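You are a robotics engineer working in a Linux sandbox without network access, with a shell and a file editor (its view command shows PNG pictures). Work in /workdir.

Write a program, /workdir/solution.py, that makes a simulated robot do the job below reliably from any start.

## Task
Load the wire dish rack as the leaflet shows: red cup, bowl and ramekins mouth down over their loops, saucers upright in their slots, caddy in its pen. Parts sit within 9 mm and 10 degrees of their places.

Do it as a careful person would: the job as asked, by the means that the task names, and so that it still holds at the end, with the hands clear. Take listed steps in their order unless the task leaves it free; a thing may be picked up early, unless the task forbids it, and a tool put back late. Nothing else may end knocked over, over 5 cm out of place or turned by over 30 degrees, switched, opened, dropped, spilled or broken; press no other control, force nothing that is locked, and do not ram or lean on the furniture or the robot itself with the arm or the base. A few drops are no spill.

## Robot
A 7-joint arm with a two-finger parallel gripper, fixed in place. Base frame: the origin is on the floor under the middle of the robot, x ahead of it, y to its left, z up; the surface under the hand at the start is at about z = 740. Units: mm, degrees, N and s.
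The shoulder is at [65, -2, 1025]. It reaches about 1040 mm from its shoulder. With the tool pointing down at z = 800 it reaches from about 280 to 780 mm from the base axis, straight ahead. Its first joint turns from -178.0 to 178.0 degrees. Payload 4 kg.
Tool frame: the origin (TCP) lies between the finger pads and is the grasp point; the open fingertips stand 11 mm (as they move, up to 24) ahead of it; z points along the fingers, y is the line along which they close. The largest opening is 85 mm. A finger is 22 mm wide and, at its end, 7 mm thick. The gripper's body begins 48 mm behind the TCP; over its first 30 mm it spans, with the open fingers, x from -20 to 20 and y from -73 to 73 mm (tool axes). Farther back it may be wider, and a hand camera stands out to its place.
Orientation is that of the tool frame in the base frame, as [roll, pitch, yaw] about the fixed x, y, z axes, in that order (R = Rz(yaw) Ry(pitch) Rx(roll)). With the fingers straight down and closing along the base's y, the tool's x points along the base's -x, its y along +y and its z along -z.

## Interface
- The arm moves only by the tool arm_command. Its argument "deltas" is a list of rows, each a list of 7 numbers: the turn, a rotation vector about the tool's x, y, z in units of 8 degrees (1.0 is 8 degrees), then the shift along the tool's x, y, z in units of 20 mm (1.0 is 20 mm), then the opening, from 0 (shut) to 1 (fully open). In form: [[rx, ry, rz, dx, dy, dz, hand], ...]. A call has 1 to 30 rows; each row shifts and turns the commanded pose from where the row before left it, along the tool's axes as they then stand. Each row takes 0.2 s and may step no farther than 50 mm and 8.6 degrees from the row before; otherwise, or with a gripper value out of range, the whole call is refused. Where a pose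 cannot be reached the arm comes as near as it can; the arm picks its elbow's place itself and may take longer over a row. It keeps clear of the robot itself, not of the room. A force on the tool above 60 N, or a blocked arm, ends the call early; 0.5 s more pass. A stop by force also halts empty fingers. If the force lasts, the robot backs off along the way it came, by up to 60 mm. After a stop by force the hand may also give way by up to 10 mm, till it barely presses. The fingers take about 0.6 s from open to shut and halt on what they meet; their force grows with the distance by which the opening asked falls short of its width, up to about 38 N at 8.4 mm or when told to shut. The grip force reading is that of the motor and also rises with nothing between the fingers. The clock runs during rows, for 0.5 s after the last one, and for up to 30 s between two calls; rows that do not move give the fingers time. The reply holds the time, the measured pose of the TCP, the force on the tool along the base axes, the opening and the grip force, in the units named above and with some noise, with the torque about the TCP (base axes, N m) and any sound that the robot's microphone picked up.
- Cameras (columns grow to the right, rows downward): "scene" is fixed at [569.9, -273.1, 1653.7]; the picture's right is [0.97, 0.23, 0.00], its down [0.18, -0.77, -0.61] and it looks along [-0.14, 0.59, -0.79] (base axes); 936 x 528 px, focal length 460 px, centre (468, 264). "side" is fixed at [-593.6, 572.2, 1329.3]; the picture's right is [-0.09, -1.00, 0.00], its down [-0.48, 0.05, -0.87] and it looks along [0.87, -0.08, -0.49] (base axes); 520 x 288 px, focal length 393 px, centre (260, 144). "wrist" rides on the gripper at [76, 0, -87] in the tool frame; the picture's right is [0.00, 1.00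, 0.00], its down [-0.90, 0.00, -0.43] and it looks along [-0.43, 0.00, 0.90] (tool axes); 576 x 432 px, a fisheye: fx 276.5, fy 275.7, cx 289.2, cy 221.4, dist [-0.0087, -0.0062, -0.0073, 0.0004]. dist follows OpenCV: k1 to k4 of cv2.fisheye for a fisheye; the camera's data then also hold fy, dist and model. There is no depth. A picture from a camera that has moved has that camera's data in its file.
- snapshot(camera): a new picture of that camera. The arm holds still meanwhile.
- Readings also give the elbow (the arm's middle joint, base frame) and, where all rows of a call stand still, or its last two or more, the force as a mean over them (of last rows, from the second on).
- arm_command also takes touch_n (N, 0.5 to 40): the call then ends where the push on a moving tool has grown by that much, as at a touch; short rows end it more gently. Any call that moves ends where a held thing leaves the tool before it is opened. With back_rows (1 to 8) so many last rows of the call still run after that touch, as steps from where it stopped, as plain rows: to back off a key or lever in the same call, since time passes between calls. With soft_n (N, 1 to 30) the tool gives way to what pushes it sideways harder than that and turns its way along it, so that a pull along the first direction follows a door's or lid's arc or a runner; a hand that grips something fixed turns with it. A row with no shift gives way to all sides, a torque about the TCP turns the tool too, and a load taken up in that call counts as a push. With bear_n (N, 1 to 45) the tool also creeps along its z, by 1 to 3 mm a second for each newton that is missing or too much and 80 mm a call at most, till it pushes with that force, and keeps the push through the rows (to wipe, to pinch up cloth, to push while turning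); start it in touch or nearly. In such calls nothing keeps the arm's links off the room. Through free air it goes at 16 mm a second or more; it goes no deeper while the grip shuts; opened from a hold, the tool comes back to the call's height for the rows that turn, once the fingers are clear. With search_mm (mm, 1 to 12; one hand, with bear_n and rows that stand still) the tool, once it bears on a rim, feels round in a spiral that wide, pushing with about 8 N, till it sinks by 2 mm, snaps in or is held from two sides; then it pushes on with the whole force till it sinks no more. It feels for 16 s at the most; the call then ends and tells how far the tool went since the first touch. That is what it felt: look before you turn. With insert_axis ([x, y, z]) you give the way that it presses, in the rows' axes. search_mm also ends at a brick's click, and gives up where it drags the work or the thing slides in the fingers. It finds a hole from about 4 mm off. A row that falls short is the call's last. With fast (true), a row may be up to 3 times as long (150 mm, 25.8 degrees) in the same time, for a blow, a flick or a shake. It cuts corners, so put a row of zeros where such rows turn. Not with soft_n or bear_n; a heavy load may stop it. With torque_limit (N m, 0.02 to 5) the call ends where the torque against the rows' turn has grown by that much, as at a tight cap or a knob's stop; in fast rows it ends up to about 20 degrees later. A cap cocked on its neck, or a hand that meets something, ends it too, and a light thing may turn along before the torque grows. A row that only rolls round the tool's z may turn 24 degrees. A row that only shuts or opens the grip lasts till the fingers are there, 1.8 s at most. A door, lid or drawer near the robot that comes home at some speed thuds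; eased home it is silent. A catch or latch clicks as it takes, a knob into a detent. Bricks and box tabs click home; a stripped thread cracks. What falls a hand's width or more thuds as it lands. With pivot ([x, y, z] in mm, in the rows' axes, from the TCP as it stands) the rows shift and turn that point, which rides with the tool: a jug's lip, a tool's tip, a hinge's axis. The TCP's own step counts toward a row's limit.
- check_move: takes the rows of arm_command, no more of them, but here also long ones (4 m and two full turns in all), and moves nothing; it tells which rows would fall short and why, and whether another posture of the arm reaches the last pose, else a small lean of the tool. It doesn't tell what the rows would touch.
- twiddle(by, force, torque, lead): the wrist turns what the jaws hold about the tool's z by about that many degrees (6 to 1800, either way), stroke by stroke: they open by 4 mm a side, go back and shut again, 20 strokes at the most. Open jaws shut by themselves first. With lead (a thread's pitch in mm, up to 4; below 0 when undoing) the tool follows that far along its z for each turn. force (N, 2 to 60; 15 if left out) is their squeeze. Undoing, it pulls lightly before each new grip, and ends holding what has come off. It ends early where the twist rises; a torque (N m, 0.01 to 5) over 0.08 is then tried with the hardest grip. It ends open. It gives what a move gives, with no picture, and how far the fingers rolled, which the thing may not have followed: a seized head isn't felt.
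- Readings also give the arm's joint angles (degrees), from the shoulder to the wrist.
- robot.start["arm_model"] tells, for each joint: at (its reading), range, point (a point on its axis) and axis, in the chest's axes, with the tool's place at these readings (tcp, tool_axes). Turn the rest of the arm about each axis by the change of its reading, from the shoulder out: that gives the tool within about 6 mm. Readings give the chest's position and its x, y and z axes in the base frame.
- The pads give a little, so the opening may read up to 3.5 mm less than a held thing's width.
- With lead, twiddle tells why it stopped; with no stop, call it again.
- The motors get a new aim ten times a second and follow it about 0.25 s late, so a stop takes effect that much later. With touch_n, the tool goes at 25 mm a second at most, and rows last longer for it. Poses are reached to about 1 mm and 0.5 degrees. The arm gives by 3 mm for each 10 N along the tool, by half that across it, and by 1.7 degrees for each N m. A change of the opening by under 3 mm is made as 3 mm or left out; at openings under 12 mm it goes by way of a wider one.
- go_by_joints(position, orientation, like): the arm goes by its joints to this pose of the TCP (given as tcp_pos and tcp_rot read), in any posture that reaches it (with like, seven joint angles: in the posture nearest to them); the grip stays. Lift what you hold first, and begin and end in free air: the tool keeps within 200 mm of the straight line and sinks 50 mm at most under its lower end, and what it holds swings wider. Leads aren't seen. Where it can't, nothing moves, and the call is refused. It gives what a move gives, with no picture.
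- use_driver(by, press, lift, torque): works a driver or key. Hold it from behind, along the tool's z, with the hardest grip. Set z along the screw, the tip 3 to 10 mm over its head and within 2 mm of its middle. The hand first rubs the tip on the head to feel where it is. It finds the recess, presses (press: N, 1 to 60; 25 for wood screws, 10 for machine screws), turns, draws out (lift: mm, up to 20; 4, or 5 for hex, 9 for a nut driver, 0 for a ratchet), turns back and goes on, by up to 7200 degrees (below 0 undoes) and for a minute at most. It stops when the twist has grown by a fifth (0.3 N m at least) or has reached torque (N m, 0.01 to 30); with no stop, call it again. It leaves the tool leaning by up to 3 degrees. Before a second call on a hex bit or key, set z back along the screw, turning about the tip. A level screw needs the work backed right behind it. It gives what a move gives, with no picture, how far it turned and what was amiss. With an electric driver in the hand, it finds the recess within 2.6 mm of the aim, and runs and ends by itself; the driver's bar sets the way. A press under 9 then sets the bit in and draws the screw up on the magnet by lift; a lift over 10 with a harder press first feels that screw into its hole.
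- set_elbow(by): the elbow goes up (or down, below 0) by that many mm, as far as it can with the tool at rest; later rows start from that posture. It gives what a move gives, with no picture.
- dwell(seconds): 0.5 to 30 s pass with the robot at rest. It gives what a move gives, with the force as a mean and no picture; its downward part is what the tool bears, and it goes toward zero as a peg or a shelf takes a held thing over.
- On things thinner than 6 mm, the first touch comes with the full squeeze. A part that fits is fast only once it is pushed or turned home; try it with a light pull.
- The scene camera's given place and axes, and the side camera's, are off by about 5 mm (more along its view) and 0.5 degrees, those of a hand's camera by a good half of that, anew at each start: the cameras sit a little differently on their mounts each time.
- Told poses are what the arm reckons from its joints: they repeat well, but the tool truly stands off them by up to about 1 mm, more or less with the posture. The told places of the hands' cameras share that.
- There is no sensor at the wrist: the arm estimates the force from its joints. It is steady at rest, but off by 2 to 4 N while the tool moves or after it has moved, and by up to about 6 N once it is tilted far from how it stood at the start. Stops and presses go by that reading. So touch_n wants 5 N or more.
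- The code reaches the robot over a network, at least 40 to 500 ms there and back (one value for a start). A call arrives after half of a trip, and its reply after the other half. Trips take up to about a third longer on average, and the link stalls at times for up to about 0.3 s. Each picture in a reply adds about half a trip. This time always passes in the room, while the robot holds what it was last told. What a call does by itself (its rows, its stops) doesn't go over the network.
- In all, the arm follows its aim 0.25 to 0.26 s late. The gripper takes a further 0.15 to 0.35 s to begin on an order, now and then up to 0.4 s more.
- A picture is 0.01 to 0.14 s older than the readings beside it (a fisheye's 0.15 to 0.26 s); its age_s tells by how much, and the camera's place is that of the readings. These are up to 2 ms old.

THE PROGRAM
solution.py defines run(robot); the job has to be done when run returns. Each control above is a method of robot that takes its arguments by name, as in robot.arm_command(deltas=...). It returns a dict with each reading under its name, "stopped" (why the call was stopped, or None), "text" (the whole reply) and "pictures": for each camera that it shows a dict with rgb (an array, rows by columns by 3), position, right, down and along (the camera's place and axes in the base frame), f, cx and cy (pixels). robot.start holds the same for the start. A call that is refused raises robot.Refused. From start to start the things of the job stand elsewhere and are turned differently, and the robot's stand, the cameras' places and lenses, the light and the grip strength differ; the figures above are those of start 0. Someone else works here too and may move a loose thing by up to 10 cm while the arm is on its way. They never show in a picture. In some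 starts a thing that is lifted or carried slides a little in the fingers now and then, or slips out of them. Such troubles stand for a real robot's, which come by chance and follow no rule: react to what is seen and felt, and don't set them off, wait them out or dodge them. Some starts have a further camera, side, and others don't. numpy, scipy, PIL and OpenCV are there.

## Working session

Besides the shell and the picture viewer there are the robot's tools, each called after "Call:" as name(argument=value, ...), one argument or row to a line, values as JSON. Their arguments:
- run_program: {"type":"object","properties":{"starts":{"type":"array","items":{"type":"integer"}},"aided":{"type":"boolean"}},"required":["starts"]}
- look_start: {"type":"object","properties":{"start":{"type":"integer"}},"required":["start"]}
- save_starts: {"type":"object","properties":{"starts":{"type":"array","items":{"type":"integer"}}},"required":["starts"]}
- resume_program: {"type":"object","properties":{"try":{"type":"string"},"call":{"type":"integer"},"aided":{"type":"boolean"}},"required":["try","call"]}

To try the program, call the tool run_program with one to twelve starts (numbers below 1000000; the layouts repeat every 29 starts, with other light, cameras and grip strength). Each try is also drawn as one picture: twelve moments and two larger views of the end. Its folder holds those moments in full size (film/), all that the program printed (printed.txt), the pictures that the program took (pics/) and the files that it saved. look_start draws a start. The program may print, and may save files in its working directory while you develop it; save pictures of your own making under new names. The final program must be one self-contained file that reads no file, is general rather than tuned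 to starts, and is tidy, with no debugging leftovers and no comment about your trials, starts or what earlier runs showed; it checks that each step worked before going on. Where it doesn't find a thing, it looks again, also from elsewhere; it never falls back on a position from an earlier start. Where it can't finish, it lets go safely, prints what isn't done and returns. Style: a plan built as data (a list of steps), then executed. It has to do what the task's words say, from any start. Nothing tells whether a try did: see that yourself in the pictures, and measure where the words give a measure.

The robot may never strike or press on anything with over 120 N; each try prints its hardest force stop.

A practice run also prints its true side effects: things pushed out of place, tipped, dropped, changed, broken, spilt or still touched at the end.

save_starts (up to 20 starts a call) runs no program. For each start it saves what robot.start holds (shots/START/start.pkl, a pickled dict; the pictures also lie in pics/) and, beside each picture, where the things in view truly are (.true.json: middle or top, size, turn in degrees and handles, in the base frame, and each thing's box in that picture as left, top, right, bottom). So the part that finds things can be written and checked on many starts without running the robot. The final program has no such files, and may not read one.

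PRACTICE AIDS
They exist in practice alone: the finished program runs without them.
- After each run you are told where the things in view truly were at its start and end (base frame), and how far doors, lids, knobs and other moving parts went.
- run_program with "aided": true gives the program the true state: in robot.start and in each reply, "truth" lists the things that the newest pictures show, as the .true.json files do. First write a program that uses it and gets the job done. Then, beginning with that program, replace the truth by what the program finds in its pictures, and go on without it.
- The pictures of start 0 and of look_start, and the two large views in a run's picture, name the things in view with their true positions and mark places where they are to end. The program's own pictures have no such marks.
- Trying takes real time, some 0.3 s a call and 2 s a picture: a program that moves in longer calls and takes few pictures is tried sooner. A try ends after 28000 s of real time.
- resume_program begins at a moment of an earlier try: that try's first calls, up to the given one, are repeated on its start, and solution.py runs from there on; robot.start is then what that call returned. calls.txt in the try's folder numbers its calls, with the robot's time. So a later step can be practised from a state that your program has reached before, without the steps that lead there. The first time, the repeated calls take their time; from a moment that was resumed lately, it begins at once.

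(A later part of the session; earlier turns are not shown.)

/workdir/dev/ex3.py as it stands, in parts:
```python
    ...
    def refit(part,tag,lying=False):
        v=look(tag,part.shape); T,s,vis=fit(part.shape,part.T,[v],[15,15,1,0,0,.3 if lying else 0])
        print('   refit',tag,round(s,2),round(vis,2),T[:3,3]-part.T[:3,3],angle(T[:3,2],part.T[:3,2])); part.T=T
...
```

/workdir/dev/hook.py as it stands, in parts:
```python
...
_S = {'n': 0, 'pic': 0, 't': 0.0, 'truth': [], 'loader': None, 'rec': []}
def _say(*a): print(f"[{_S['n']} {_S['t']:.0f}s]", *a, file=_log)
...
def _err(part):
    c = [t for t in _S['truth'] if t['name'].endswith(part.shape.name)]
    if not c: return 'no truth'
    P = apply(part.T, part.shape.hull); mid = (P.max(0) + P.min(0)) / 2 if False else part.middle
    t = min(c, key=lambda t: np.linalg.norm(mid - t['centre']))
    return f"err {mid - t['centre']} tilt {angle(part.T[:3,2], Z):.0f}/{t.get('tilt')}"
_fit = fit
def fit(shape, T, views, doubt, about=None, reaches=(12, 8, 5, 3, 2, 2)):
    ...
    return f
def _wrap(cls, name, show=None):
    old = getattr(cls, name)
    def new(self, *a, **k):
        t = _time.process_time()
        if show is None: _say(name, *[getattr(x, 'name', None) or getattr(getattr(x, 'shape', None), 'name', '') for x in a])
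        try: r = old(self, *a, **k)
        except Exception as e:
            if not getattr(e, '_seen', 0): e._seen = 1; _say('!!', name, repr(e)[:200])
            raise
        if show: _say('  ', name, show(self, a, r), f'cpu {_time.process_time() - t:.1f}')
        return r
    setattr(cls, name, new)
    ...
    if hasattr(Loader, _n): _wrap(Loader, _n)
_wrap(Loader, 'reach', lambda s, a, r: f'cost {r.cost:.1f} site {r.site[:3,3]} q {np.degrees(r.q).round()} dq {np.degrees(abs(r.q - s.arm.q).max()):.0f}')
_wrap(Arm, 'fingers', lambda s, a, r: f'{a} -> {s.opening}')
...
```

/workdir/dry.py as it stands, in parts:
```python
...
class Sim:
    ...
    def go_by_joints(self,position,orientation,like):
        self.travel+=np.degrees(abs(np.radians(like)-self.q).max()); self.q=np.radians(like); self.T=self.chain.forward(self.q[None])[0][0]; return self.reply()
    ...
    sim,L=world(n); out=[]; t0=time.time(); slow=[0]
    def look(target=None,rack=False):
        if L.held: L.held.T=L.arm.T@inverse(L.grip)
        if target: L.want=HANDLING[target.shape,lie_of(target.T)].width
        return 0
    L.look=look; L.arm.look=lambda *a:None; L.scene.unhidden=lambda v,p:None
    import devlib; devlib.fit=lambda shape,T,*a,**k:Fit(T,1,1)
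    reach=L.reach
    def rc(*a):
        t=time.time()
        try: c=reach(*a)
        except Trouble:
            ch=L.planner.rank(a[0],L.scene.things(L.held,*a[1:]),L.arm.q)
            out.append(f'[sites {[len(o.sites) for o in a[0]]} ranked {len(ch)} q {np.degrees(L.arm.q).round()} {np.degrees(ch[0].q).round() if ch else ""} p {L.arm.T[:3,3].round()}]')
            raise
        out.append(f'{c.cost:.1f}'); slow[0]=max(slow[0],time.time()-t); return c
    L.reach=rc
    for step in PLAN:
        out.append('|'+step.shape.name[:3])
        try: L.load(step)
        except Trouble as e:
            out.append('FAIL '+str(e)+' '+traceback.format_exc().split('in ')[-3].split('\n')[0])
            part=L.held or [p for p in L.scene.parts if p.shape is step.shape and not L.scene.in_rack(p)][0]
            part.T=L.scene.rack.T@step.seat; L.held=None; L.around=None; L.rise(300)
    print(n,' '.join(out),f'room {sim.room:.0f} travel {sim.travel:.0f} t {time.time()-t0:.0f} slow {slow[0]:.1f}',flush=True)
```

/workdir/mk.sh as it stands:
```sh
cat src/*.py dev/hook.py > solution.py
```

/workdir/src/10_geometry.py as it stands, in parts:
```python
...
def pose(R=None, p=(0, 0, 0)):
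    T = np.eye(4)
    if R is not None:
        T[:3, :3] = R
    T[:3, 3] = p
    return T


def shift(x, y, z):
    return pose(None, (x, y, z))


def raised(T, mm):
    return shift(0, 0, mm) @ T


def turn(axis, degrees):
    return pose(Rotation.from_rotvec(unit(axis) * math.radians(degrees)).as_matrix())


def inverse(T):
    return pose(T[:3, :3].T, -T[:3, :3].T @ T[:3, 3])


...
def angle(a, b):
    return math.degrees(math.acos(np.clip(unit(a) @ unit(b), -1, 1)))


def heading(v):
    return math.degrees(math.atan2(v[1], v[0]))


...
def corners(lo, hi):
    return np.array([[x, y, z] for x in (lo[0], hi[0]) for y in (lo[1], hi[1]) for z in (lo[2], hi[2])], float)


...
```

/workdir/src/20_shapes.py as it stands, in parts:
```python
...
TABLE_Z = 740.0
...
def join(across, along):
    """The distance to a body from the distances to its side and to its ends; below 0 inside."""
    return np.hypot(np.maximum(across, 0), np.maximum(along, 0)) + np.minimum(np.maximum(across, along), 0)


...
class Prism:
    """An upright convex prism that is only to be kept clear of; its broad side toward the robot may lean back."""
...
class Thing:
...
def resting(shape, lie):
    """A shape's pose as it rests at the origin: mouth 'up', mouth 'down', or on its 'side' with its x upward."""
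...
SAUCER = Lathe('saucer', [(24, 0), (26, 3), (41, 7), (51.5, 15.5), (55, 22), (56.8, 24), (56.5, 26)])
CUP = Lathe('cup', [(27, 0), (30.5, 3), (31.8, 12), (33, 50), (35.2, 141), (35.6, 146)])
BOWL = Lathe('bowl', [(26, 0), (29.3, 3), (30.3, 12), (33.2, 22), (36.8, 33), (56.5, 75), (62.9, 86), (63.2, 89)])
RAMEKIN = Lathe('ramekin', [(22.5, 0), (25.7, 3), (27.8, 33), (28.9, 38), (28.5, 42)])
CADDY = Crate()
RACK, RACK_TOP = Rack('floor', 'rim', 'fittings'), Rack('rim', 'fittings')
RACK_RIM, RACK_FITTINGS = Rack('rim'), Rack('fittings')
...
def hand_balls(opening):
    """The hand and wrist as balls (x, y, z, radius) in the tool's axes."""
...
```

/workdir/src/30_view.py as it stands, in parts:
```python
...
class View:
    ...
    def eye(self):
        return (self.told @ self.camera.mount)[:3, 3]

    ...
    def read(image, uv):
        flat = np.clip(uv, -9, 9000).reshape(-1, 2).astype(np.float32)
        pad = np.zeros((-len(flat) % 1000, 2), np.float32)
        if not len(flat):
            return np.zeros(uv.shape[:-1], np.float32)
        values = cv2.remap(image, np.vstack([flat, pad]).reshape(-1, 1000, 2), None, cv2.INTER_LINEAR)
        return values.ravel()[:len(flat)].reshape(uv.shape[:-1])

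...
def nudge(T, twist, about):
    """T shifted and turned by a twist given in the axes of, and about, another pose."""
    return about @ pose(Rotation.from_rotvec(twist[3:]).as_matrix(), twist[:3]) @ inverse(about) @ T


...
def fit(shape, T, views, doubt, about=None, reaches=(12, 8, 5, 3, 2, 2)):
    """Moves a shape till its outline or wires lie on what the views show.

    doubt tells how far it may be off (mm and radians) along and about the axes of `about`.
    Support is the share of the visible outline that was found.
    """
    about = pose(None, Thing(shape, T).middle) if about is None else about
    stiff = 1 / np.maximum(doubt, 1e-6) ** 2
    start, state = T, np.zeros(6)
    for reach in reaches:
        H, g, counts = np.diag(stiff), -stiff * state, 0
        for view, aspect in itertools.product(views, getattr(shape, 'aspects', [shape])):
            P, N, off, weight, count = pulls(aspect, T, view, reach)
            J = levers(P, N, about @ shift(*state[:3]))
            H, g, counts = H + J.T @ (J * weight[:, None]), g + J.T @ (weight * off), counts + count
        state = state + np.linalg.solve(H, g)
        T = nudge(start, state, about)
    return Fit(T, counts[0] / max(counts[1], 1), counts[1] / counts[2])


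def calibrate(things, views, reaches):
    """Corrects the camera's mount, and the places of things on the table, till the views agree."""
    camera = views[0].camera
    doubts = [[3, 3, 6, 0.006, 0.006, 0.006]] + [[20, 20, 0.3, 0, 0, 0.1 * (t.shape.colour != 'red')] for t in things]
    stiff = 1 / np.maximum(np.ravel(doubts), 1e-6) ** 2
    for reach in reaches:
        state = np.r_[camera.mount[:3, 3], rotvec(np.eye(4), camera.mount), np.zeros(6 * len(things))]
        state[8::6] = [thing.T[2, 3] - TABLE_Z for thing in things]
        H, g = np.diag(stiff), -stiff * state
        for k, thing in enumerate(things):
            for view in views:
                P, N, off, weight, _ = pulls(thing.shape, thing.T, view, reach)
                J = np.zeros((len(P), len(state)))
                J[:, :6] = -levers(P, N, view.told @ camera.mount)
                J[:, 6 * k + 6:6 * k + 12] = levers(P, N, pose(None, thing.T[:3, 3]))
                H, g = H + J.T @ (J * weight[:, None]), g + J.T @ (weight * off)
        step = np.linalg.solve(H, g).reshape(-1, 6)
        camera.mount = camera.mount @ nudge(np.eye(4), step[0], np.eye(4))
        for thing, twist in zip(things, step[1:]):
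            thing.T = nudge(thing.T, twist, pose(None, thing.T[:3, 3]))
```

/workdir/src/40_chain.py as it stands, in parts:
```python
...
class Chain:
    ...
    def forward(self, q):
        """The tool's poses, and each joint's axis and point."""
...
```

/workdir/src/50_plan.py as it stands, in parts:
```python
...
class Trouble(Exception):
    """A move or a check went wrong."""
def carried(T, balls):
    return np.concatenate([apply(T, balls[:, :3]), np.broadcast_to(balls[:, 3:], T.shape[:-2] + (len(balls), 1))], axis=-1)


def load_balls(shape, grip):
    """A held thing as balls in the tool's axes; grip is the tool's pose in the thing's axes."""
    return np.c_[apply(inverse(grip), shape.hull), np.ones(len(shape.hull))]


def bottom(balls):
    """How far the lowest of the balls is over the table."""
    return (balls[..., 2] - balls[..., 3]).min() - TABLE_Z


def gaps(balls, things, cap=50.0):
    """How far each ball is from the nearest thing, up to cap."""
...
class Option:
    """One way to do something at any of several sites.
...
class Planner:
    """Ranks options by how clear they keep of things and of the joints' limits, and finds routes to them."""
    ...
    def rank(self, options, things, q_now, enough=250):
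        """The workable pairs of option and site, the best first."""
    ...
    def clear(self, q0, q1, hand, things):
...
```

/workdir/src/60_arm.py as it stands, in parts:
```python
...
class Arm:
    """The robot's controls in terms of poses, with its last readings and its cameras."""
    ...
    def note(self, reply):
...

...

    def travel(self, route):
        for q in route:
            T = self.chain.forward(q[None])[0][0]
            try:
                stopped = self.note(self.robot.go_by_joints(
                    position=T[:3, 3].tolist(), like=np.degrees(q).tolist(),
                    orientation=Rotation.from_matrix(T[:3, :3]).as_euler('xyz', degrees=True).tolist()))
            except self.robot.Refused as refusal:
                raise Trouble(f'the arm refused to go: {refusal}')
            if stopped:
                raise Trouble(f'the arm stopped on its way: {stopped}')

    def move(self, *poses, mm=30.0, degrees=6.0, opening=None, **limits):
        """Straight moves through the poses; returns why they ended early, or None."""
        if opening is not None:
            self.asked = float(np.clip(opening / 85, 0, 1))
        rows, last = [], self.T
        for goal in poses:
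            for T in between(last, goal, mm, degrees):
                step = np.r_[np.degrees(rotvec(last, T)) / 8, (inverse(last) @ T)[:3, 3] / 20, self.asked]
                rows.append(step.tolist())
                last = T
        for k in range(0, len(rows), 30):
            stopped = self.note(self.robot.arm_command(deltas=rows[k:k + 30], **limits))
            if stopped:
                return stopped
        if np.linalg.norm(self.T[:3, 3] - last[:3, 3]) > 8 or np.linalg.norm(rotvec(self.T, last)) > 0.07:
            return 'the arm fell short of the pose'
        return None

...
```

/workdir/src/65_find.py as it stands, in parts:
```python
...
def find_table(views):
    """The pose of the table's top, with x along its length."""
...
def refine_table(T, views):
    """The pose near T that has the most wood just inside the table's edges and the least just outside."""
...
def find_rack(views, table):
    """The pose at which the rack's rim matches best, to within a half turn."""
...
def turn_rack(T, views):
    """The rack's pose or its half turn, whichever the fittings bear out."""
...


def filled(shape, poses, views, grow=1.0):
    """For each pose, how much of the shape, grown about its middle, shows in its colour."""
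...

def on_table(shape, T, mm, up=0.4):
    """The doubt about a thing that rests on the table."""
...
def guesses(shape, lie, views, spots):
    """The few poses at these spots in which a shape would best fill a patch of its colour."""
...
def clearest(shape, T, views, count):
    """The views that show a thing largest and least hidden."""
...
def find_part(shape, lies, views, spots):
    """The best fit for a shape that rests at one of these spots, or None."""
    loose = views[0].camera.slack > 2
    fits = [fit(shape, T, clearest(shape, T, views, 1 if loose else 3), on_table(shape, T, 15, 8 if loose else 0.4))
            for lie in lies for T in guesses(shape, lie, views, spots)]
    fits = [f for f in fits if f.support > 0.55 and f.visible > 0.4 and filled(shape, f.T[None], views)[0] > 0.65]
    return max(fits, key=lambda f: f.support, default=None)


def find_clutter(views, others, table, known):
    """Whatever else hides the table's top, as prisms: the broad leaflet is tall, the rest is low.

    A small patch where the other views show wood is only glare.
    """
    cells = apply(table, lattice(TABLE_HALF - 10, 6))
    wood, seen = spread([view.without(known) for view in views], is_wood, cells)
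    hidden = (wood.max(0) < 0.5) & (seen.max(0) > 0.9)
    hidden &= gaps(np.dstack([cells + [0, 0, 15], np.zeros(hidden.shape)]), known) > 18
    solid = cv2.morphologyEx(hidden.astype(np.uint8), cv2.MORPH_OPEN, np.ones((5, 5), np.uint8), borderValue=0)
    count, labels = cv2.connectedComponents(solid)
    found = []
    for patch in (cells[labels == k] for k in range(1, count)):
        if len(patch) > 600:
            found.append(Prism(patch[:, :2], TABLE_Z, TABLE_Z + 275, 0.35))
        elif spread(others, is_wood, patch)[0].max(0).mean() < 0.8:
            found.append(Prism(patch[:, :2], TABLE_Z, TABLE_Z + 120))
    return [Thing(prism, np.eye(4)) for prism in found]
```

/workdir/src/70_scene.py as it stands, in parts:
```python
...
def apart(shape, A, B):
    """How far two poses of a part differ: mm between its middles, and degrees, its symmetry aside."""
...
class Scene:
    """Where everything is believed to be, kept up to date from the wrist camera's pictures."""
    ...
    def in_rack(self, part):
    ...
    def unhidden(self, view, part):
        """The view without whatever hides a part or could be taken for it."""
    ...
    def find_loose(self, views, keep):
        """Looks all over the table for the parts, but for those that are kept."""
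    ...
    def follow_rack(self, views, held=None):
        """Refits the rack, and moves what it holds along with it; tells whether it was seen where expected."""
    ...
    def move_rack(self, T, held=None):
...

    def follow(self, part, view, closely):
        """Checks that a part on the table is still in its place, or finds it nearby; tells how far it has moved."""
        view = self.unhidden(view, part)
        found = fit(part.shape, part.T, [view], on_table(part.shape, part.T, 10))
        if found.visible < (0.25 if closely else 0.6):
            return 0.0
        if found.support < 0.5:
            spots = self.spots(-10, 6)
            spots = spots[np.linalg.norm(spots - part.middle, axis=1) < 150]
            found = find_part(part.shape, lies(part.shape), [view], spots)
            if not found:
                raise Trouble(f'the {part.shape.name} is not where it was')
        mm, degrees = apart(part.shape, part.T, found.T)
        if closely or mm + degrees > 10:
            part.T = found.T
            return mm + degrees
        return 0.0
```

View /workdir/v/a.png

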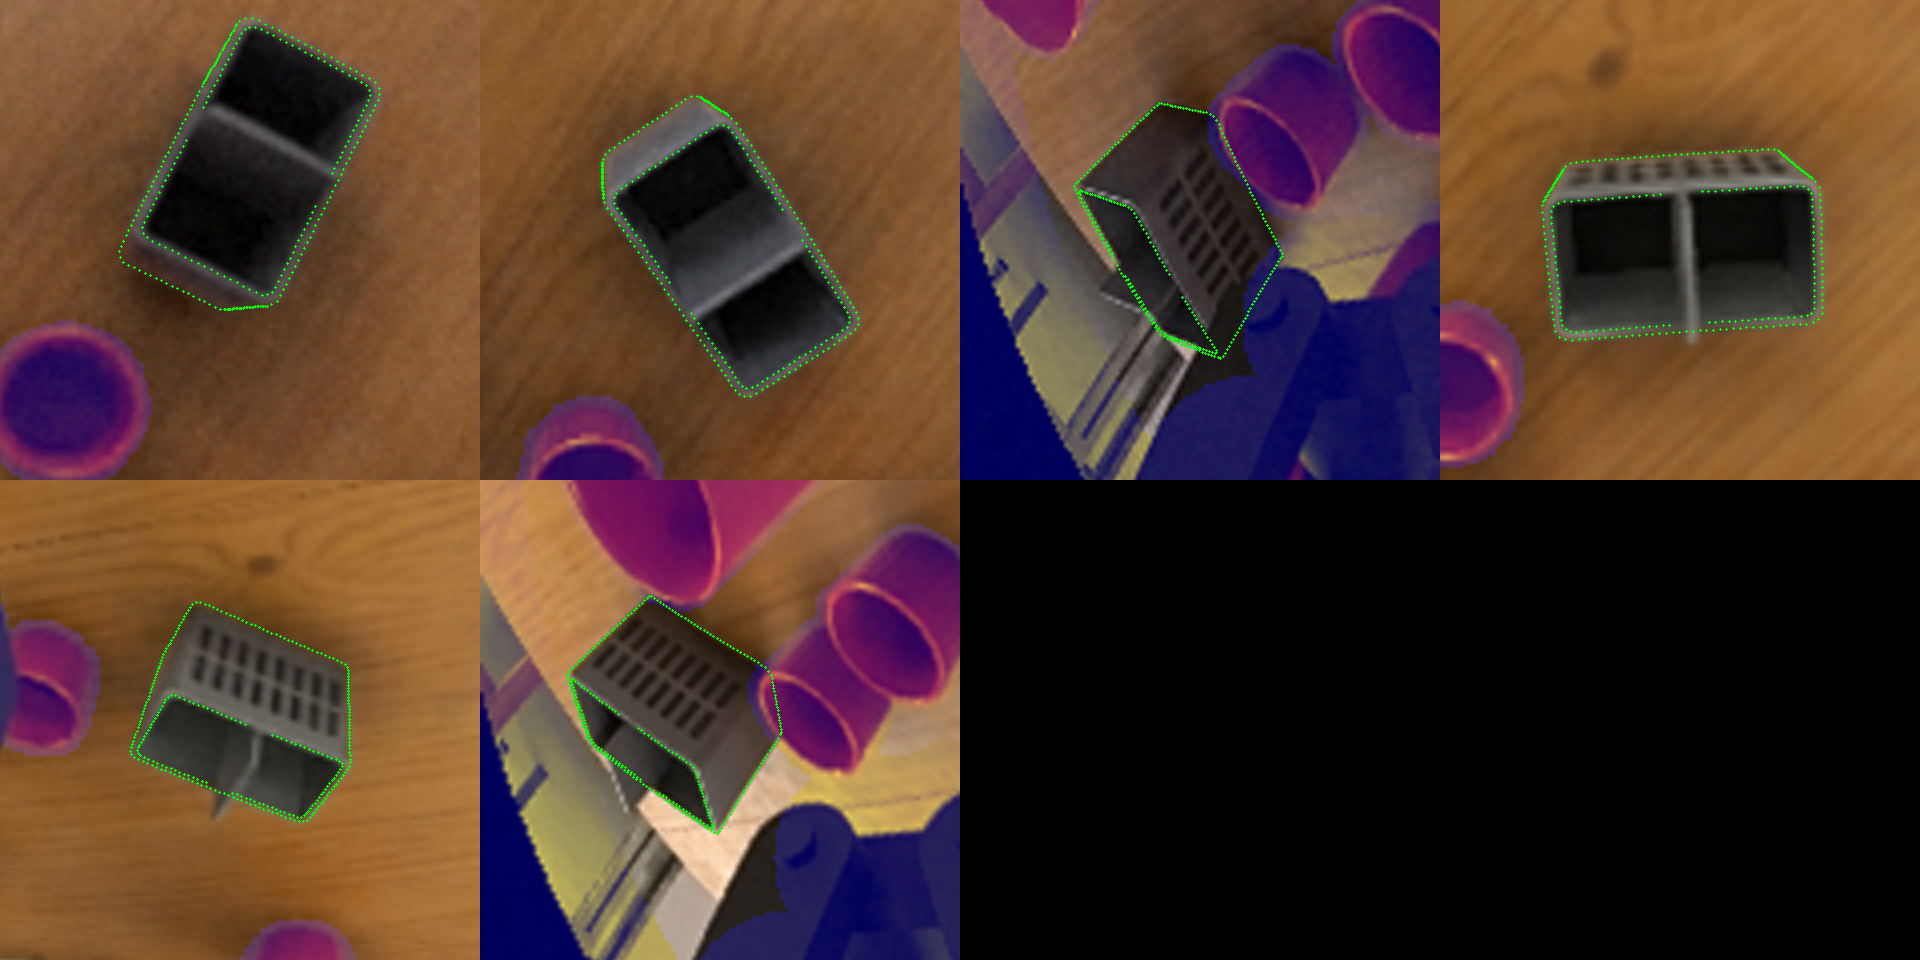

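```bash
cd /workdir && python - <<'EOF'
s=open('src/30_view.py').read()
s=s.replace("getattr(shape, 'aspects', [shape])):","getattr(shape, 'aspects', [shape])[:1 if reach > 5 else 2]):")
s=s.replace('''def calibrate(''','''def refit(shape, T, views, doubt, about=None):
    """A fit that also starts from places round T when the first one is poorly borne out."""
    about = pose(None, Thing(shape, T).middle) if about is None else about
    first = fit(shape, T, views, doubt, about)
    if first.support > 0.85 or first.visible < 0.1:
        return first
    twists = [sign * row for row in np.diag(doubt) for sign in (1, -1) if row[:3].sum() > 3 or row[3:].sum() > 0.1]
    best = max((fit(shape, nudge(T, twist, about), views, doubt, about) for twist in twists), key=lambda f: f.support)
    return best if best.support > first.support + 0.07 and best.visible > 0.7 * first.visible else first


def calibrate(''')
open('src/30_view.py','w').write(s)
s=open('src/65_find.py').read()
a=s.index("    fits = [fit(shape, T, clearest"); b=s.index("def find_clutter")
s=s[:a]+'''
    def tried(T, how):
        return how(shape, T, clearest(shape, T, views, 1 if loose else 3), on_table(shape, T, 12, 8 if loose else 0.4))

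    fits = sorted((tried(T, fit) for lie in lies for T in guesses(shape, lie, views, spots)), key=lambda f: -f.support)
    if fits and fits[0].support < 0.85:
        fits = [tried(f.T, refit) for f in fits[:3]]
    fits = [f for f in fits if f.support > 0.55 and f.visible > 0.4 and filled(shape, f.T[None], views)[0] > 0.65]
    return max(fits, key=lambda f: f.support, default=None)


'''+s[b:]
open('src/65_find.py','w').write(s)

s=open('src/70_scene.py').read()
s=s.replace("found = fit(part.shape, part.T, [view], on_table(part.shape, part.T, 10))","found = refit(part.shape, part.T, [view], on_table(part.shape, part.T, 10))")
s=s.replace('''    def follow(self, part''','''    def confirm(self, part, views):
        """Refits a part in the rack; tells whether the views bear it out."""
        views = clearest(part.shape, part.T, [self.unhidden(view, part) for view in views], 3)
        found = refit(part.shape, part.T, views, [5, 5, 2, 0.06, 0.06, 0.06])
        if found.visible < 0.2:
            return True
        if found.support < 0.5 or filled(part.shape, found.T[None], views)[0] < 0.5:
            return False
        part.T = found.T
        return True

    def follow(self, part''')
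s=s.replace('''        view = self.unhidden(view, part)
        found = refit''','''        if self.in_rack(part):
            before = part.T
            if not self.confirm(part, [view]):
                raise Trouble(f'the {part.shape.name} is not where it was in the rack')
            return sum(apart(part.shape, before, part.T))
        view = self.unhidden(view, part)
        found = refit''').replace("Checks that a part on the table is still","Checks that a part is still")
open('src/70_scene.py','w').write(s)
EOF
cat > src/75_steps.py <<'EOF'


# ---------------------------------------------------------------- the plan

def grip(radius, height, slant, back, roll=0, skew=0):
    """The tool's pose in a part's axes, aimed at a point from the mouth's side (slant 0) or the base's (180)."""
    return shift(radius, 0, height) @ turn(Y, 180 + slant) @ turn(X, skew) @ turn(Z, roll) @ shift(0, 0, -back)


@dataclass(eq=False)
class Way:
    """A way to hold a part: its grips, the fingers' opening round it and on it, and how it can then be laid down."""

    grips: list
    opening: float
    width: float
    lie: str


# The first way of each part takes it to its seat; the later ones turn it over toward that, a quarter at a time.
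WAYS = {
    SAUCER: [Way([grip(55.5, 25, 40, 11 + abs(skew) / 12, roll, skew) for skew in (0, -28, 28) for roll in (90, -90)], 17, 4, 'up')],
    CADDY: [Way([grip(0, 95, 0, 0)], 30, 4, 'up')],
    CUP: [Way([grip(0, 10, 180, 0)], 85, 64, 'down'),
          Way([grip(0, 22, 135, 3)], 85, 65, 'down'),
          Way([grip(0, 124, 45, 3)], 85, 70, 'side')],
    BOWL: [Way([grip(0, -2, 180, 0)], 85, 62, 'down'),
           Way([grip(0, 12, 128, 8)], 85, 66, 'down'),
           Way([grip(61.5, 88, 28, 0, roll) for roll in (90, -90)], 28, 4, 'side')],
    RAMEKIN: [Way([grip(0, 6, 180, 0)], 72, 54, 'down'),
              Way([grip(0, 16, 138, 6)], 76, 56, 'down'),
              Way([grip(0, 27, 48, 6)], 76, 57, 'side')],
}


@dataclass(eq=False)
class Step:
    """A part and its seat in the rack's axes."""

    name: str
    shape: object
    seat: np.ndarray


def slot(x):
    """A saucer on its rim, its hollow side toward the cup."""
    return shift(x, 52, 68.5) @ turn(Y, -90) @ shift(0, 0, -SAUCER.height / 2)


def over_loop(shape, loop):
    return shift(*RACK.loops[loop][:2], RACK.floor) @ resting(shape, 'down')


PLAN = [
    Step('first saucer', SAUCER, slot(50)),
    Step('second saucer', SAUCER, slot(-15.3)),
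    Step('caddy', CADDY, shift(133, 52, RACK.floor)),
    Step('cup', CUP, over_loop(CUP, 1)),
    Step('bowl', BOWL, over_loop(BOWL, 0)),
    Step('first ramekin', RAMEKIN, over_loop(RAMEKIN, 2)),
    Step('second ramekin', RAMEKIN, over_loop(RAMEKIN, 3)),
]
EOF
cat > src/80_job.py <<'EOF'


# ---------------------------------------------------------------- carrying it out

DOWN = turn(X, 180)
OVER_PARTS = 175.0
IN_HAND = [8, 2, 8, 0.06, 0.22, 0.06]


def spins(degrees):
    return np.array([turn(Z, a) for a in degrees])


def likenesses(shape, T, G):
    """The poses that look the same as T and let a grip come from above, and how much less each is liked."""
    sites = T @ spins(range(0, 360, 180 if shape is CADDY else 6))
    dip = -(sites @ G)[:, 2, 2]
    return sites[dip > 0.3], 10 * (dip.max() - dip[dip > 0.3])


def backed(G, mm):
    return G @ shift(0, 0, -mm)


def take_option(way, G, sites, costs):
    """Down from over all parts, in along the fingers, and up with the part."""
    lift = OVER_PARTS - bottom(carried(sites[0] @ backed(G, 60), hand_balls(way.opening)))
    return Option([(backed(G, 60), max(0, lift)), (backed(G, 60), 0), (G, 0), (G, 50)], way.opening, sites, costs)


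class Loader:
    """Carries out the plan's steps, one pick and put at a time."""

    def __init__(self, robot):
        self.arm = Arm(robot)
        self.planner = Planner(self.arm.chain)
        self.scene = Scene(find_table([self.arm.view(*item) for item in robot.start['pictures'].items()]))
        self.held, self.way, self.grip = None, None, None
        self.around = None

    # -- moving

    def hand(self):
        balls = hand_balls(np.clip(self.arm.opening, 0, 85))
        return np.vstack([balls, load_balls(self.held.shape, self.grip)]) if self.held else balls

    def check_hold(self, stopped=None):
        if self.held and ('left the tool' in (stopped or '') or self.arm.opening < max(0.8, self.way.width - 12)):
            part, self.held = self.held, None
            part.T = self.arm.T @ inverse(self.grip)
            raise Trouble(f'the {part.shape.name} slipped out of the fingers')

    def feel(self, *poses, **limits):
        """Straight moves that may end early; tells why they did."""
        stopped = self.arm.move(*poses, **limits)
        self.check_hold(stopped)
        return stopped

    def move(self, *poses, **limits):
        stopped = self.feel(*poses, **limits)
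        if stopped:
            raise Trouble(stopped)

    def reach(self, options, *but):
        """Goes to the start of the best option to which there is a route; returns that choice, or None."""
        things = self.scene.things(self.held)
        for choice in self.planner.rank(options, self.scene.things(self.held, *but), self.arm.q)[:40]:
            route = self.planner.route(self.arm.q, choice.q, self.hand(), things, 0 if self.held else OVER_PARTS)
            if route:
                for q in route:
                    stopped = self.arm.travel(q)
                    self.check_hold(stopped)
                    if stopped:
                        raise Trouble(stopped)
                return choice
        return None

    def rise(self, height):
        """Goes straight up till the hand and its load are this far over the table."""
        lift = height - bottom(carried(self.arm.T, self.hand()))
        if lift > 3:
            self.feel(raised(self.arm.T, lift))

    # -- looking

    def views_from(self, poses):
        """Pictures from these poses, or from the nearest that are clear."""
        offsets = np.vstack([corners((-30, -30, 0), (30, 30, 60)), np.outer((0, 40, 80, 130), Z)])
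        views = []
        for T in poses:
            sites = np.array([shift(*d) @ T for d in offsets])
            if self.reach([Option([(np.eye(4), 0)], self.arm.opening, sites, np.linalg.norm(offsets, axis=1) / 20)]):
                views.append(self.arm.look())
        if not views:
            raise Trouble('there is no clear way to a lookout')
        return views

    def sweep(self):
        middle = heading(self.scene.table[:3, 3])
        headings = sorted(middle + np.array([-48, -16, 16, 48]), reverse=bool(heading(self.arm.T[:3, 3]) > middle))
        return self.views_from(turn(Z, a) @ shift(520, 0, 1120) @ turn(Z, 90) @ DOWN for a in headings)

    def circle_rack(self, low):
        x, y = self.scene.rack.T[:2, 3]
        return self.views_from(shift(x, y, TABLE_Z + height) @ turn(Z, heading((x, y)) + yaw) @ DOWN
                               for yaw, height in ((90, low), (0, 220), (-90, low)))

    def first_survey(self):
        """Finds everything, and how the wrist camera sits, from a sweep over the table and from close over the rack."""
        scene = self.scene
        scene.clutter = [Thing(Prism(scene.spots(0, 50)[:, :2], TABLE_Z, TABLE_Z + 275), np.eye(4))]
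        views = self.sweep()
        fixed = [self.arm.look(name) for name in self.arm.cameras if name != 'wrist']
        scene.table = refine_table(find_table(views + fixed), views)
        scene.rack = Thing(RACK, find_rack(views, scene.table))
        scene.find_loose(views, [])
        scene.clutter = find_clutter(views, fixed, scene.table, scene.parts + [scene.rack])
        both, rim = views + self.circle_rack(140), Thing(RACK_RIM, scene.rack.T)
        calibrate(scene.parts, both, (14, 10, 7, 5))
        calibrate(scene.parts + [rim], both, (10, 8, 6, 4, 3))
        scene.rack.T = turn_rack(rim.T, both)
        calibrate(scene.parts + [scene.rack], both, (4, 3, 2, 2))
        if not scene.follow_rack(both):
            raise Trouble('the rack was not found')
        self.arm.cameras['wrist'].slack = 1.0
        scene.find_loose(both, [])
        scene.clutter = find_clutter(views, fixed, scene.table, scene.parts + [scene.rack])

    def survey(self):
        """Finds everything anew."""
        scene = self.scene
        self.arm.fingers(85)
        self.rise(330)
        if self.arm.cameras['wrist'].slack > 1:
            return self.first_survey()
        views = self.sweep()
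        if not scene.follow_rack(views):
            T = find_rack(views, scene.table)
            scene.move_rack(T if T[:3, 0] @ scene.rack.T[:3, 0] > 0 else T @ turn(Z, 180))
        close = self.circle_rack(220)
        if not scene.follow_rack(close):
            raise Trouble('the rack was not found')
        scene.find_loose(views + close, [p for p in scene.parts if scene.in_rack(p) and scene.confirm(p, close)])

    def look(self, target=None, rack=False):
        """Brings up to date what a new picture shows nearby; tells how far anything had moved."""
        scene, view = self.scene, self.arm.look()
        if self.held:
            self.measure_grip(view)
        before = scene.rack.T
        if rack and not scene.follow_rack([view], self.held):
            raise Trouble('the rack is not where it was')
        near = [p for p in scene.parts if p is not self.held and p is not target and not scene.in_rack(p)
                and np.linalg.norm(p.middle - view.eye) < 450]
        moves = [scene.follow(part, view, part is target) for part in [target] * bool(target) + near]
        return max(moves + [sum(apart(CADDY, before, scene.rack.T))])

    def measure_grip(self, view):
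        """Finds how the held part sits in the fingers now."""
        part, tool = self.held, self.arm.T
        part.T = tool @ inverse(self.grip)
        found = refit(part.shape, part.T, [self.scene.unhidden(view, part)], IN_HAND, tool)
        if found.visible > 0.15 and found.support > 0.5:
            part.T, self.grip = found.T, inverse(found.T) @ tool

    # -- picking up

    def take_options(self, part, way, step):
        options = []
        for G in way.grips:
            sites, costs = likenesses(part.shape, part.T, G)
            costs += angle(G[:3, 2], way.grips[0][:3, 2]) / 10
            if len(sites) and len(way.grips) > 1 and way is WAYS[part.shape][0]:
                later = self.planner.rank([self.seat_option(step, G)], self.scene.things(part), self.arm.q)
                costs += later[0].cost if later else 20
            if len(sites):
                options.append(take_option(way, G, sites, costs))
        return options

    def approach(self, part, step):
        """Brings the open hand round the part, looking on the way; returns the way and the grip."""
        for _ in range(5):
            for way in WAYS[part.shape]:
                choice = self.reach(self.take_options(part, way, step), part)
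                if choice:
                    break
            else:
                raise Trouble(f'there is no clear way to the {part.shape.name}')
            part.T, G = choice.site, choice.option.path[-1][0]
            if self.look(part) < 12:
                self.move(part.T @ backed(G, 60), opening=way.opening)
                if self.look(part) < 12:
                    self.move(part.T @ G, mm=8, touch_n=10)
                    return way, G
                self.rise(OVER_PARTS)
        raise Trouble(f'the {part.shape.name} does not keep still')

    def pick(self, part, step):
        """Takes the part and lifts it."""
        if self.around:
            (way, G), self.around = self.around, None
            self.move(part.T @ G, opening=way.opening)
        else:
            way, G = self.approach(part, step)
        moved = self.look(part)
        if moved > 20:
            raise Trouble(f'the {part.shape.name} moved from between the fingers')
        if moved > 2:
            self.move(part.T @ G)
        self.arm.fingers(0)
        if abs(self.arm.opening - way.width) > 8 or self.arm.opening < 0.8:
            raise Trouble(f'the fingers missed the {part.shape.name}')
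        self.held, self.way, self.grip = part, way, inverse(part.T) @ self.arm.T
        self.move(raised(self.arm.T, 90 if self.scene.in_rack(part) else 50), mm=15)
        self.look()

    # -- putting down

    def lower(self, goal, heights):
        """Sets the held part down at the goal by touch, stopping at these heights to see how it is held."""
        part = self.held
        for offset in ((0, 0), (0, 0), (3, 0), (-3, 0), (0, 3), (0, -3)):
            aim = shift(*self.scene.rack.T[:3, :2] @ offset) @ goal
            now = part.middle[2] - Thing(part.shape, goal).middle[2]
            self.move(raised(aim @ self.grip, min(now, heights[0])), mm=15)
            for height in [h for h in heights if h < min(now, heights[0]) - 5] + [-1.5]:
                touched = self.feel(raised(aim @ self.grip, height), mm=4 if height > 0 else 3, touch_n=7)
                self.look()
                if touched:
                    break
            mm, degrees = apart(part.shape, part.T, goal)
            if mm < 5.5 and degrees < 7:
                return
            self.move(raised(self.arm.T, 15), mm=10)
            self.look()
        raise Trouble(f'the {part.shape.name} does not come down in its place')

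    def release(self):
        self.arm.fingers(self.arm.opening + 6, self.way.opening)
        self.held = None

    def lay_option(self, after, caged):
        """The free spots of the table at which the held part can be laid down and taken the next way."""
        part, scene, N = self.held, self.scene, after.grips[0]
        spots = scene.spots(part.shape.radius + 50, 30)
        spots = spots[gaps(np.c_[spots + 10 * Z, np.zeros(len(spots))], scene.things(part), 200) > part.shape.radius + 15]
        poses = spins(range(0, 360, 20)) @ resting(part.shape, self.way.lie)
        sites = np.concatenate([shift(*spot) @ poses for spot in spots])
        costs = np.linalg.norm(sites[:, :2, 3] - part.middle[:2], axis=1) / 200
        margin = np.c_[part.shape.hull, np.full(len(part.shape.hull), 20)]
        path = [(self.grip, 45), (self.grip, 0)]
        if caged:
            return Option(path + [(N, 0), (N, 50)], max(self.way.opening, after.opening), sites, costs, margin)
        if after is not self.way:
            takes = self.planner.rank([take_option(after, N, sites, costs)], scene.things(part), self.arm.q, len(sites) * 3)
            takes = {take.site.tobytes(): take for take in reversed(takes)}.values()
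            sites, costs = np.reshape([take.site for take in takes], (-1, 4, 4)), np.array([take.cost for take in takes])
        return Option(path + [(backed(self.grip, 45), 0), (backed(self.grip, 45), 80)], self.way.opening, sites, costs, margin)

    def lay(self, stay=True):
        """Lays the held part on the table; if it can, the open hand stays round it so that it cannot roll off."""
        part, ways = self.held, WAYS[self.held.shape]
        after = ways[0] if self.way.lie == ways[0].lie else ways[1]
        caged = stay and self.way.width > 20
        for _ in range(4):
            choice = self.reach([self.lay_option(after, caged)])
            if not choice:
                raise Trouble(f'there is no room to lay the {part.shape.name} down')
            if self.look() < 12:
                break
        self.lower(choice.site, (22,))
        self.release()
        part.T = choice.site
        self.look(part)
        if caged:
            self.around = (after, after.grips[0])
        else:
            self.move(backed(self.arm.T, 45))

    def seat_option(self, step, G):
        sites, costs = likenesses(step.shape, self.scene.rack.T @ step.seat, G)
        return Option([(G, 90), (G, 0), (backed(G, 30), 0), (backed(G, 30), 60)], WAYS[step.shape][0].opening, sites, costs)

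    def seat(self, step):
        """Puts the held part into its seat in the rack."""
        part, rack = self.held, self.scene.rack
        for _ in range(4):
            choice = self.reach([self.seat_option(step, self.grip)])
            if not choice:
                raise Trouble(f'there is no clear way to the seat of the {step.name}')
            seat = inverse(rack.T) @ choice.site
            if self.look(rack=True) < 12:
                break
        self.lower(rack.T @ seat, (82, 32))
        self.release()
        self.move(backed(self.arm.T, 30), mm=10)
        self.move(raised(self.arm.T, 60))
        self.look(part)

    # -- the steps

    def sitter(self, step):
        """The part that sits in the step's seat, or None."""
        for part in self.scene.parts:
            if part.shape is step.shape and part is not self.held:
                mm, degrees = apart(part.shape, part.T, self.scene.rack.T @ step.seat)
                if mm < 7.5 and degrees < 8.5:
                    return part
        return None

    def advance(self, step):
        """One pick and put toward the step's end."""
        seated = [self.sitter(other) for other in PLAN]
        free = [p for p in self.scene.parts if p.shape is step.shape and p not in seated]
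        if not free:
            raise Trouble(f'the {step.name} was not found')
        goal = self.arm.T if self.around else self.scene.rack.T @ step.seat
        self.pick(min(free, key=lambda p: np.linalg.norm(p.middle - goal[:3, 3])), step)
        if self.way is WAYS[step.shape][0]:
            self.seat(step)
        else:
            self.lay()

    def get_clear(self):
        """Lays down what is held, and takes the open hand up and away."""
        self.around = None
        if self.held:
            self.rise(110 if self.scene.in_rack(self.held) else 30)
            self.look()
            self.lay(stay=False)
        else:
            self.arm.fingers(max(self.arm.opening, self.way.opening if self.way else 85))
            self.feel(backed(self.arm.T, 35), mm=10)
        self.rise(OVER_PARTS)

    def recover(self, trouble):
        print(f'Looking again: {trouble}')
        for _ in range(3):
            try:
                self.get_clear()
                return self.survey()
            except Trouble as further:
                print(f'Looking again: {further}')

    def load(self, step):
        troubles = 0
        for _ in range(14):
            if self.sitter(step) or troubles > 3:
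                return
            try:
                self.advance(step)
            except Trouble as trouble:
                troubles += 1
                self.recover(trouble)

    def inspect(self):
        """Looks the rack over from three sides."""
        try:
            views = self.circle_rack(220)
            if not self.scene.follow_rack(views):
                raise Trouble('the rack is not where it was')
            for part in self.scene.parts:
                if self.scene.in_rack(part) and not self.scene.confirm(part, views):
                    raise Trouble(f'the {part.shape.name} is not where it was in the rack')
        except Trouble as trouble:
            self.recover(trouble)


def run(robot):
    loader = Loader(robot)
    try:
        loader.survey()
    except Trouble as trouble:
        loader.recover(trouble)
    for _ in range(2):
        for step in PLAN:
            loader.load(step)
        loader.inspect()
        left = [step.name for step in PLAN if not loader.sitter(step)]
        if not left:
            break
    loader.rise(300)
    print('Not done: ' + ', '.join(left) if left else 'The rack is loaded.')
EOF
python - <<'EOF'
s=open('/workdir/src/60_arm.py').read()
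a=s.index('    def travel('); b=s.index('    def move(')
s=s[:a]+'''    def travel(self, q):
        """Goes to a posture by the joints; returns why that ended early, or None."""
        T = self.chain.forward(q[None])[0][0]
        try:
            return self.note(self.robot.go_by_joints(
                position=T[:3, 3].tolist(), like=np.degrees(q).tolist(),
                orientation=Rotation.from_matrix(T[:3, :3]).as_euler('xyz', degrees=True).tolist()))
        except self.robot.Refused as refusal:
            return f'the arm refused to go: {refusal}'

'''+s[b:]
open('/workdir/src/60_arm.py','w').write(s)
s=open('/workdir/dev/hook.py').read()
a=s.index('_fit = fit'); b=s.index('def _wrap')
s=s[:a]+'''def _logfit(_fit, only):
    def new(shape, T, views, *a, **k):
        f = _fit(shape, T, views, *a, **k); who = _sys._getframe(1).f_code.co_name
        if who in only:
            d = apart(shape if shape.name != 'rack' else CADDY, T, f.T)
            if who != 'follow' or _sys._getframe(1).f_locals.get('closely') or (f.visible > .6 and (f.support < .6 or d[0] > 6)):
                _say(f'      {who} {shape.name} sup {f.support:.2f} vis {f.visible:.2f} d {d[0]:.1f} {d[1]:.1f}', _err(Thing(shape, f.T)) if _S['truth'] else '', f"w {_S['loader'].arm.opening}" if who == 'measure_grip' else '')
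        return f
    return new
fit = _logfit(fit, ('follow_rack',)); refit = _logfit(refit, ('follow', 'confirm', 'measure_grip'))
'''+s[b:]
s=s.replace("""lambda s, a, r: f'cost {r.cost:.1f} site""","""lambda s, a, r: 'none' if r is None else f'cost {r.cost:.1f} site""")
open('/workdir/dev/hook.py','w').write(s)
s=open('/workdir/dry.py').read()
a=s.index("    def look(target"); 
s=s[:a]+'''    def look(target=None,rack=False):
        if L.held: L.held.T=L.arm.T@inverse(L.grip)
        return 0
    L.look=look; L.want=None
    fing=L.arm.fingers
    def fingers(*o):
        if o==(0,): L.want=sys._getframe(1).f_locals['way'].width
        return fing(*o)
    L.arm.fingers=fingers
    reach=L.reach
    def rc(*a):
        t=time.time(); c=reach(*a); slow[0]=max(slow[0],time.time()-t)
        if c: out.append(f'{c.cost:.1f}')
        elif a[0]: out.append(f'[-{len(L.planner.rank(a[0],L.scene.things(L.held,*a[1:]),L.arm.q))}]')
        return c
    L.reach=rc
    for step in PLAN:
        out.append('|'+step.shape.name[:3])
        try:
            for k in range(6):
                if not L.sitter(step): L.advance(step)
            if not L.sitter(step): raise Trouble('loop')
        except Trouble as e:
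            out.append('FAIL '+str(e))
            part=L.held or [p for p in L.scene.parts if p.shape is step.shape and not L.scene.in_rack(p)][0]
            part.T=L.scene.rack.T@step.seat; L.held=None; L.around=None; L.rise(300)
    print(n,' '.join(out),f'room {sim.room:.0f} travel {sim.travel:.0f} t {time.time()-t0:.0f} slow {slow[0]:.1f}',flush=True)
'''
open('/workdir/dry.py','w').write(s)
EOF
cd /workdir; (python dry.py $(seq 0 2 28) > o1.txt 2>&1 & python dry.py $(seq 1 2 28) > o2.txt 2>&1; wait); cat o1.txt o2.txt; sh mk.sh
```

```text
0 |sau 1.2 1.0 |sau 1.5 1.1 |cad 0.8 0.4 |cup 0.3 3.3 0.7 0.2 |bow 0.2 5.8 0.6 0.7 0.4 |ram 2.3 3.3 1.0 0.5 |ram 0.8 2.0 0.9 0.6 room 6 travel 2653 t 9 slow 1.1
2 |sau 1.2 0.7 |sau 0.6 0.6 |cad 0.4 0.6 |cup 0.5 2.2 0.6 0.3 |bow 0.4 2.0 1.2 0.6 0.8 |ram 1.4 1.5 0.6 0.5 |ram 1.2 1.0 0.5 0.8 room 12 travel 2524 t 6 slow 0.6
4 |sau 1.3 1.0 |sau 0.9 1.0 |cad 0.7 0.8 |cup 0.3 1.8 0.5 0.4 |bow 0.4 2.9 0.6 0.7 0.4 |ram 1.4 1.1 0.8 0.2 |ram 0.8 0.7 0.5 0.5 room 17 travel 2507 t 6 slow 0.4
6 |sau 2.0 1.1 |sau 0.6 0.6 |cad 0.8 0.3 |cup 0.4 2.4 0.7 0.1 |bow 0.2 5.9 0.5 0.6 0.4 |ram 3.2 2.0 0.9 0.3 |ram 0.6 1.3 0.6 0.7 room 6 travel 2737 t 9 slow 1.4
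8 |sau 1.4 0.6 |sau 0.6 0.6 |cad 0.6 0.4 |cup 0.9 2.6 0.6 0.2 |bow 0.4 6.3 3.2 0.7 0.2 |ram 2.7 2.2 0.4 0.3 |ram 0.6 1.3 0.9 0.6 room 6 travel 2432 t 8 slow 1.2
10 |sau 1.4 0.7 |sau 0.6 0.6 |cad 0.5 0.5 |cup 0.4 2.4 0.5 0.2 |bow 0.6 2.3 0.6 0.6 0.3 |ram 2.2 1.4 0.5 0.5 |ram 1.1 0.9 0.5 0.8 room 9 travel 2533 t 6 slow 0.4
12 |sau 1.8 0.6 |sau 0.6 0.6 |cad 0.3 0.5 |cup 0.4 1.9 0.5 0.2 |bow 0.4 2.0 1.1 0.6 0.2 |ram 1.8 1.2 0.5 0.5 |ram 0.9 0.9 0.5 0.8 room 6 travel 2511 t 6 slow 0.4
14 |sau 1.1 0.7 |sau 0.6 0.6 |cad 0.3 0.5 |cup 1.0 2.3 0.5 0.3 |bow 0.2 1.5 1.1 0.6 0.5 |ram 1.8 1.1 0.5 0.6 |ram 0.9 0.9 0.5 0.8 room 6 travel 2604 t 6 slow 0.4
16 |sau 1.7 1.0 |sau 0.7 0.6 |cad 0.3 0.5 |cup 0.4 1.7 0.5 0.2 |bow 0.2 1.9 1.1 0.7 0.3 |ram 2.8 1.5 0.7 0.5 |ram 1.1 1.0 0.6 0.7 room 14 travel 2464 t 5 slow 0.3
18 |sau 1.3 0.6 |sau 0.6 0.6 |cad 0.5 0.5 |cup 0.3 2.6 0.5 0.2 |bow 0.2 2.3 1.1 0.6 0.3 |ram 1.4 1.4 0.5 0.4 |ram 0.6 0.6 0.5 0.6 room 6 travel 2365 t 6 slow 0.5
20 |sau 1.8 0.6 |sau 0.7 0.7 |cad 0.3 0.5 |cup 0.4 3.2 0.4 0.3 |bow 0.3 1.7 1.1 0.6 0.6 |ram 1.4 1.5 0.5 0.6 |ram 1.0 0.8 0.5 0.6 room 13 travel 2458 t 6 slow 0.5
22 |sau 1.8 0.5 |sau 0.6 0.6 |cad 0.8 0.3 |cup 0.3 2.5 0.6 0.3 |bow 0.4 5.5 1.9 1.1 0.2 |ram 3.3 1.9 1.0 0.3 |ram 0.8 1.3 0.8 0.6 room 6 travel 2211 t 9 slow 1.0
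24 |sau 3.0 2.6 |sau 5.8 2.9 |cad 0.3 0.6 |cup 0.5 2.6 0.5 0.4 |bow 0.2 1.6 1.1 0.6 0.1 |ram 0.7 1.4 0.7 0.5 |ram 0.6 0.8 0.5 1.9 room 6 travel 2230 t 6 slow 0.5
26 |sau 1.1 1.0 |sau 0.8 0.9 |cad 0.7 1.0 |cup 0.4 2.1 0.6 0.6 |bow 0.6 2.4 0.6 0.6 0.5 |ram 1.5 1.4 0.5 0.5 |ram 1.0 1.1 0.6 0.6 room 11 travel 2618 t 6 slow 0.6
28 |sau 1.3 0.6 |sau 0.6 0.6 |cad 0.3 0.5 |cup 0.5 1.3 0.5 0.1 |bow 0.3 2.3 1.1 0.6 0.3 |ram 2.0 1.3 0.4 0.3 |ram 0.8 0.7 0.5 0.6 room 13 travel 2595 t 6 slow 0.4
1 |sau 1.4 0.7 |sau 0.6 0.6 |cad 0.3 0.5 |cup 0.5 1.8 0.5 0.1 |bow 0.4 1.5 1.1 0.6 0.2 |ram 2.1 1.0 0.5 0.3 |ram 1.1 0.7 0.6 0.7 room 6 travel 2392 t 6 slow 0.5
3 |sau 1.9 0.7 |sau 0.6 0.5 |cad 0.3 0.5 |cup 0.4 1.9 0.5 0.1 |bow 0.4 2.0 1.1 0.7 0.3 |ram 1.9 1.3 0.5 0.4 |ram 1.1 0.8 0.7 0.7 room 6 travel 2287 t 6 slow 0.4
5 |sau 1.8 0.7 |sau 1.5 0.8 |cad 0.4 0.5 |cup 0.2 0.7 0.5 0.1 |bow 0.3 1.9 0.5 0.6 0.3 |ram 1.8 1.6 0.6 0.5 |ram 0.9 0.9 0.5 0.7 room 8 travel 2364 t 5 slow 0.4
7 |sau 1.8 0.5 |sau 0.6 0.6 |cad 1.0 0.4 |cup 0.4 4.0 0.4 0.2 |bow 0.2 6.3 1.1 0.7 0.4 |ram 3.4 2.2 0.8 0.2 |ram 0.7 1.5 0.7 0.6 room 9 travel 2910 t 8 slow 1.1
   low room [ 16.  61.   0.  12.  -0. 107. 117.] ['seat', 'rc', 'reach', 'travel', 'go_by_joints']
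9 |sau 2.2 0.8 |sau 0.6 0.6 |cad 0.4 1.5 |cup 0.3 2.9 0.8 0.6 |bow 0.2 9.6 2.6 1.1 0.3 |ram 2.0 2.6 1.0 0.4 |ram 0.6 0.7 0.5 0.5 room 0 travel 2328 t 7 slow 0.6
11 |sau 1.4 1.0 |sau 0.9 0.9 |cad 0.6 0.4 |cup 0.2 0.8 0.5 0.1 |bow 0.2 2.3 0.6 0.6 0.4 |ram 2.2 1.4 0.5 0.8 |ram 1.1 0.8 0.5 0.7 room 15 travel 2426 t 6 slow 0.3
13 |sau 1.7 0.8 |sau 0.6 0.6 |cad 0.5 0.5 |cup 0.5 1.1 0.5 0.1 |bow 0.3 2.3 1.1 0.7 0.4 |ram 1.0 1.0 0.5 0.7 |ram 1.2 0.8 0.5 0.7 room 9 travel 2463 t 5 slow 0.3
15 |sau 1.7 0.8 |sau 1.7 0.6 |cad 0.5 0.4 |cup 0.4 3.4 0.4 0.2 |bow 0.2 4.5 1.6 1.1 0.2 |ram 3.6 2.0 0.9 0.3 |ram 0.7 1.3 0.9 0.5 room 6 travel 2584 t 8 slow 1.2
17 |sau 1.8 0.7 |sau 1.0 1.1 |cad 0.5 0.4 |cup 0.2 1.6 0.5 0.1 |bow 0.4 1.6 1.1 0.6 0.2 |ram 0.9 1.3 0.5 0.3 |ram 0.9 0.8 0.5 0.7 room 8 travel 2306 t 6 slow 0.5
19 |sau 1.4 0.6 |sau 0.6 0.6 |cad 0.3 0.5 |cup 0.4 2.7 0.5 0.3 |bow 0.6 2.2 1.1 0.6 0.3 |ram 1.6 1.6 0.4 0.4 |ram 0.9 0.9 0.5 0.6 room 14 travel 2244 t 5 slow 0.3
21 |sau 1.8 1.1 |sau 0.9 1.0 |cad 0.4 0.5 |cup 0.2 0.7 0.5 0.1 |bow 0.2 2.3 1.1 0.6 0.7 |ram 1.2 1.2 0.5 2.8 |ram 1.1 0.7 0.5 1.6 room 6 travel 2382 t 6 slow 0.4
23 |sau 6.2 6.0 |sau 7.6 7.7 |cad 0.7 0.4 |cup 0.6 1.4 0.4 1.1 |bow 0.4 1.6 0.6 0.6 0.4 |ram 1.1 1.1 0.5 0.5 |ram 0.5 0.7 0.5 0.6 room 6 travel 2516 t 6 slow 0.4
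25 |sau 1.4 0.8 |sau 0.6 0.6 |cad 0.5 0.5 |cup 0.5 3.9 0.4 0.3 |bow 0.6 1.8 1.1 0.8 0.3 |ram 1.9 1.3 0.5 0.4 |ram 0.7 0.7 0.5 0.6 room 9 travel 2514 t 6 slow 0.4
27 |sau 1.7 0.8 |sau 1.3 1.1 |cad 1.2 1.1 |cup 0.3 3.5 0.8 0.4 |bow 0.2 4.7 1.8 1.3 0.4 |ram 2.9 2.0 0.7 0.2 |ram 0.6 0.7 0.5 0.5 room 8 travel 2690 t 8 slow 0.9
```

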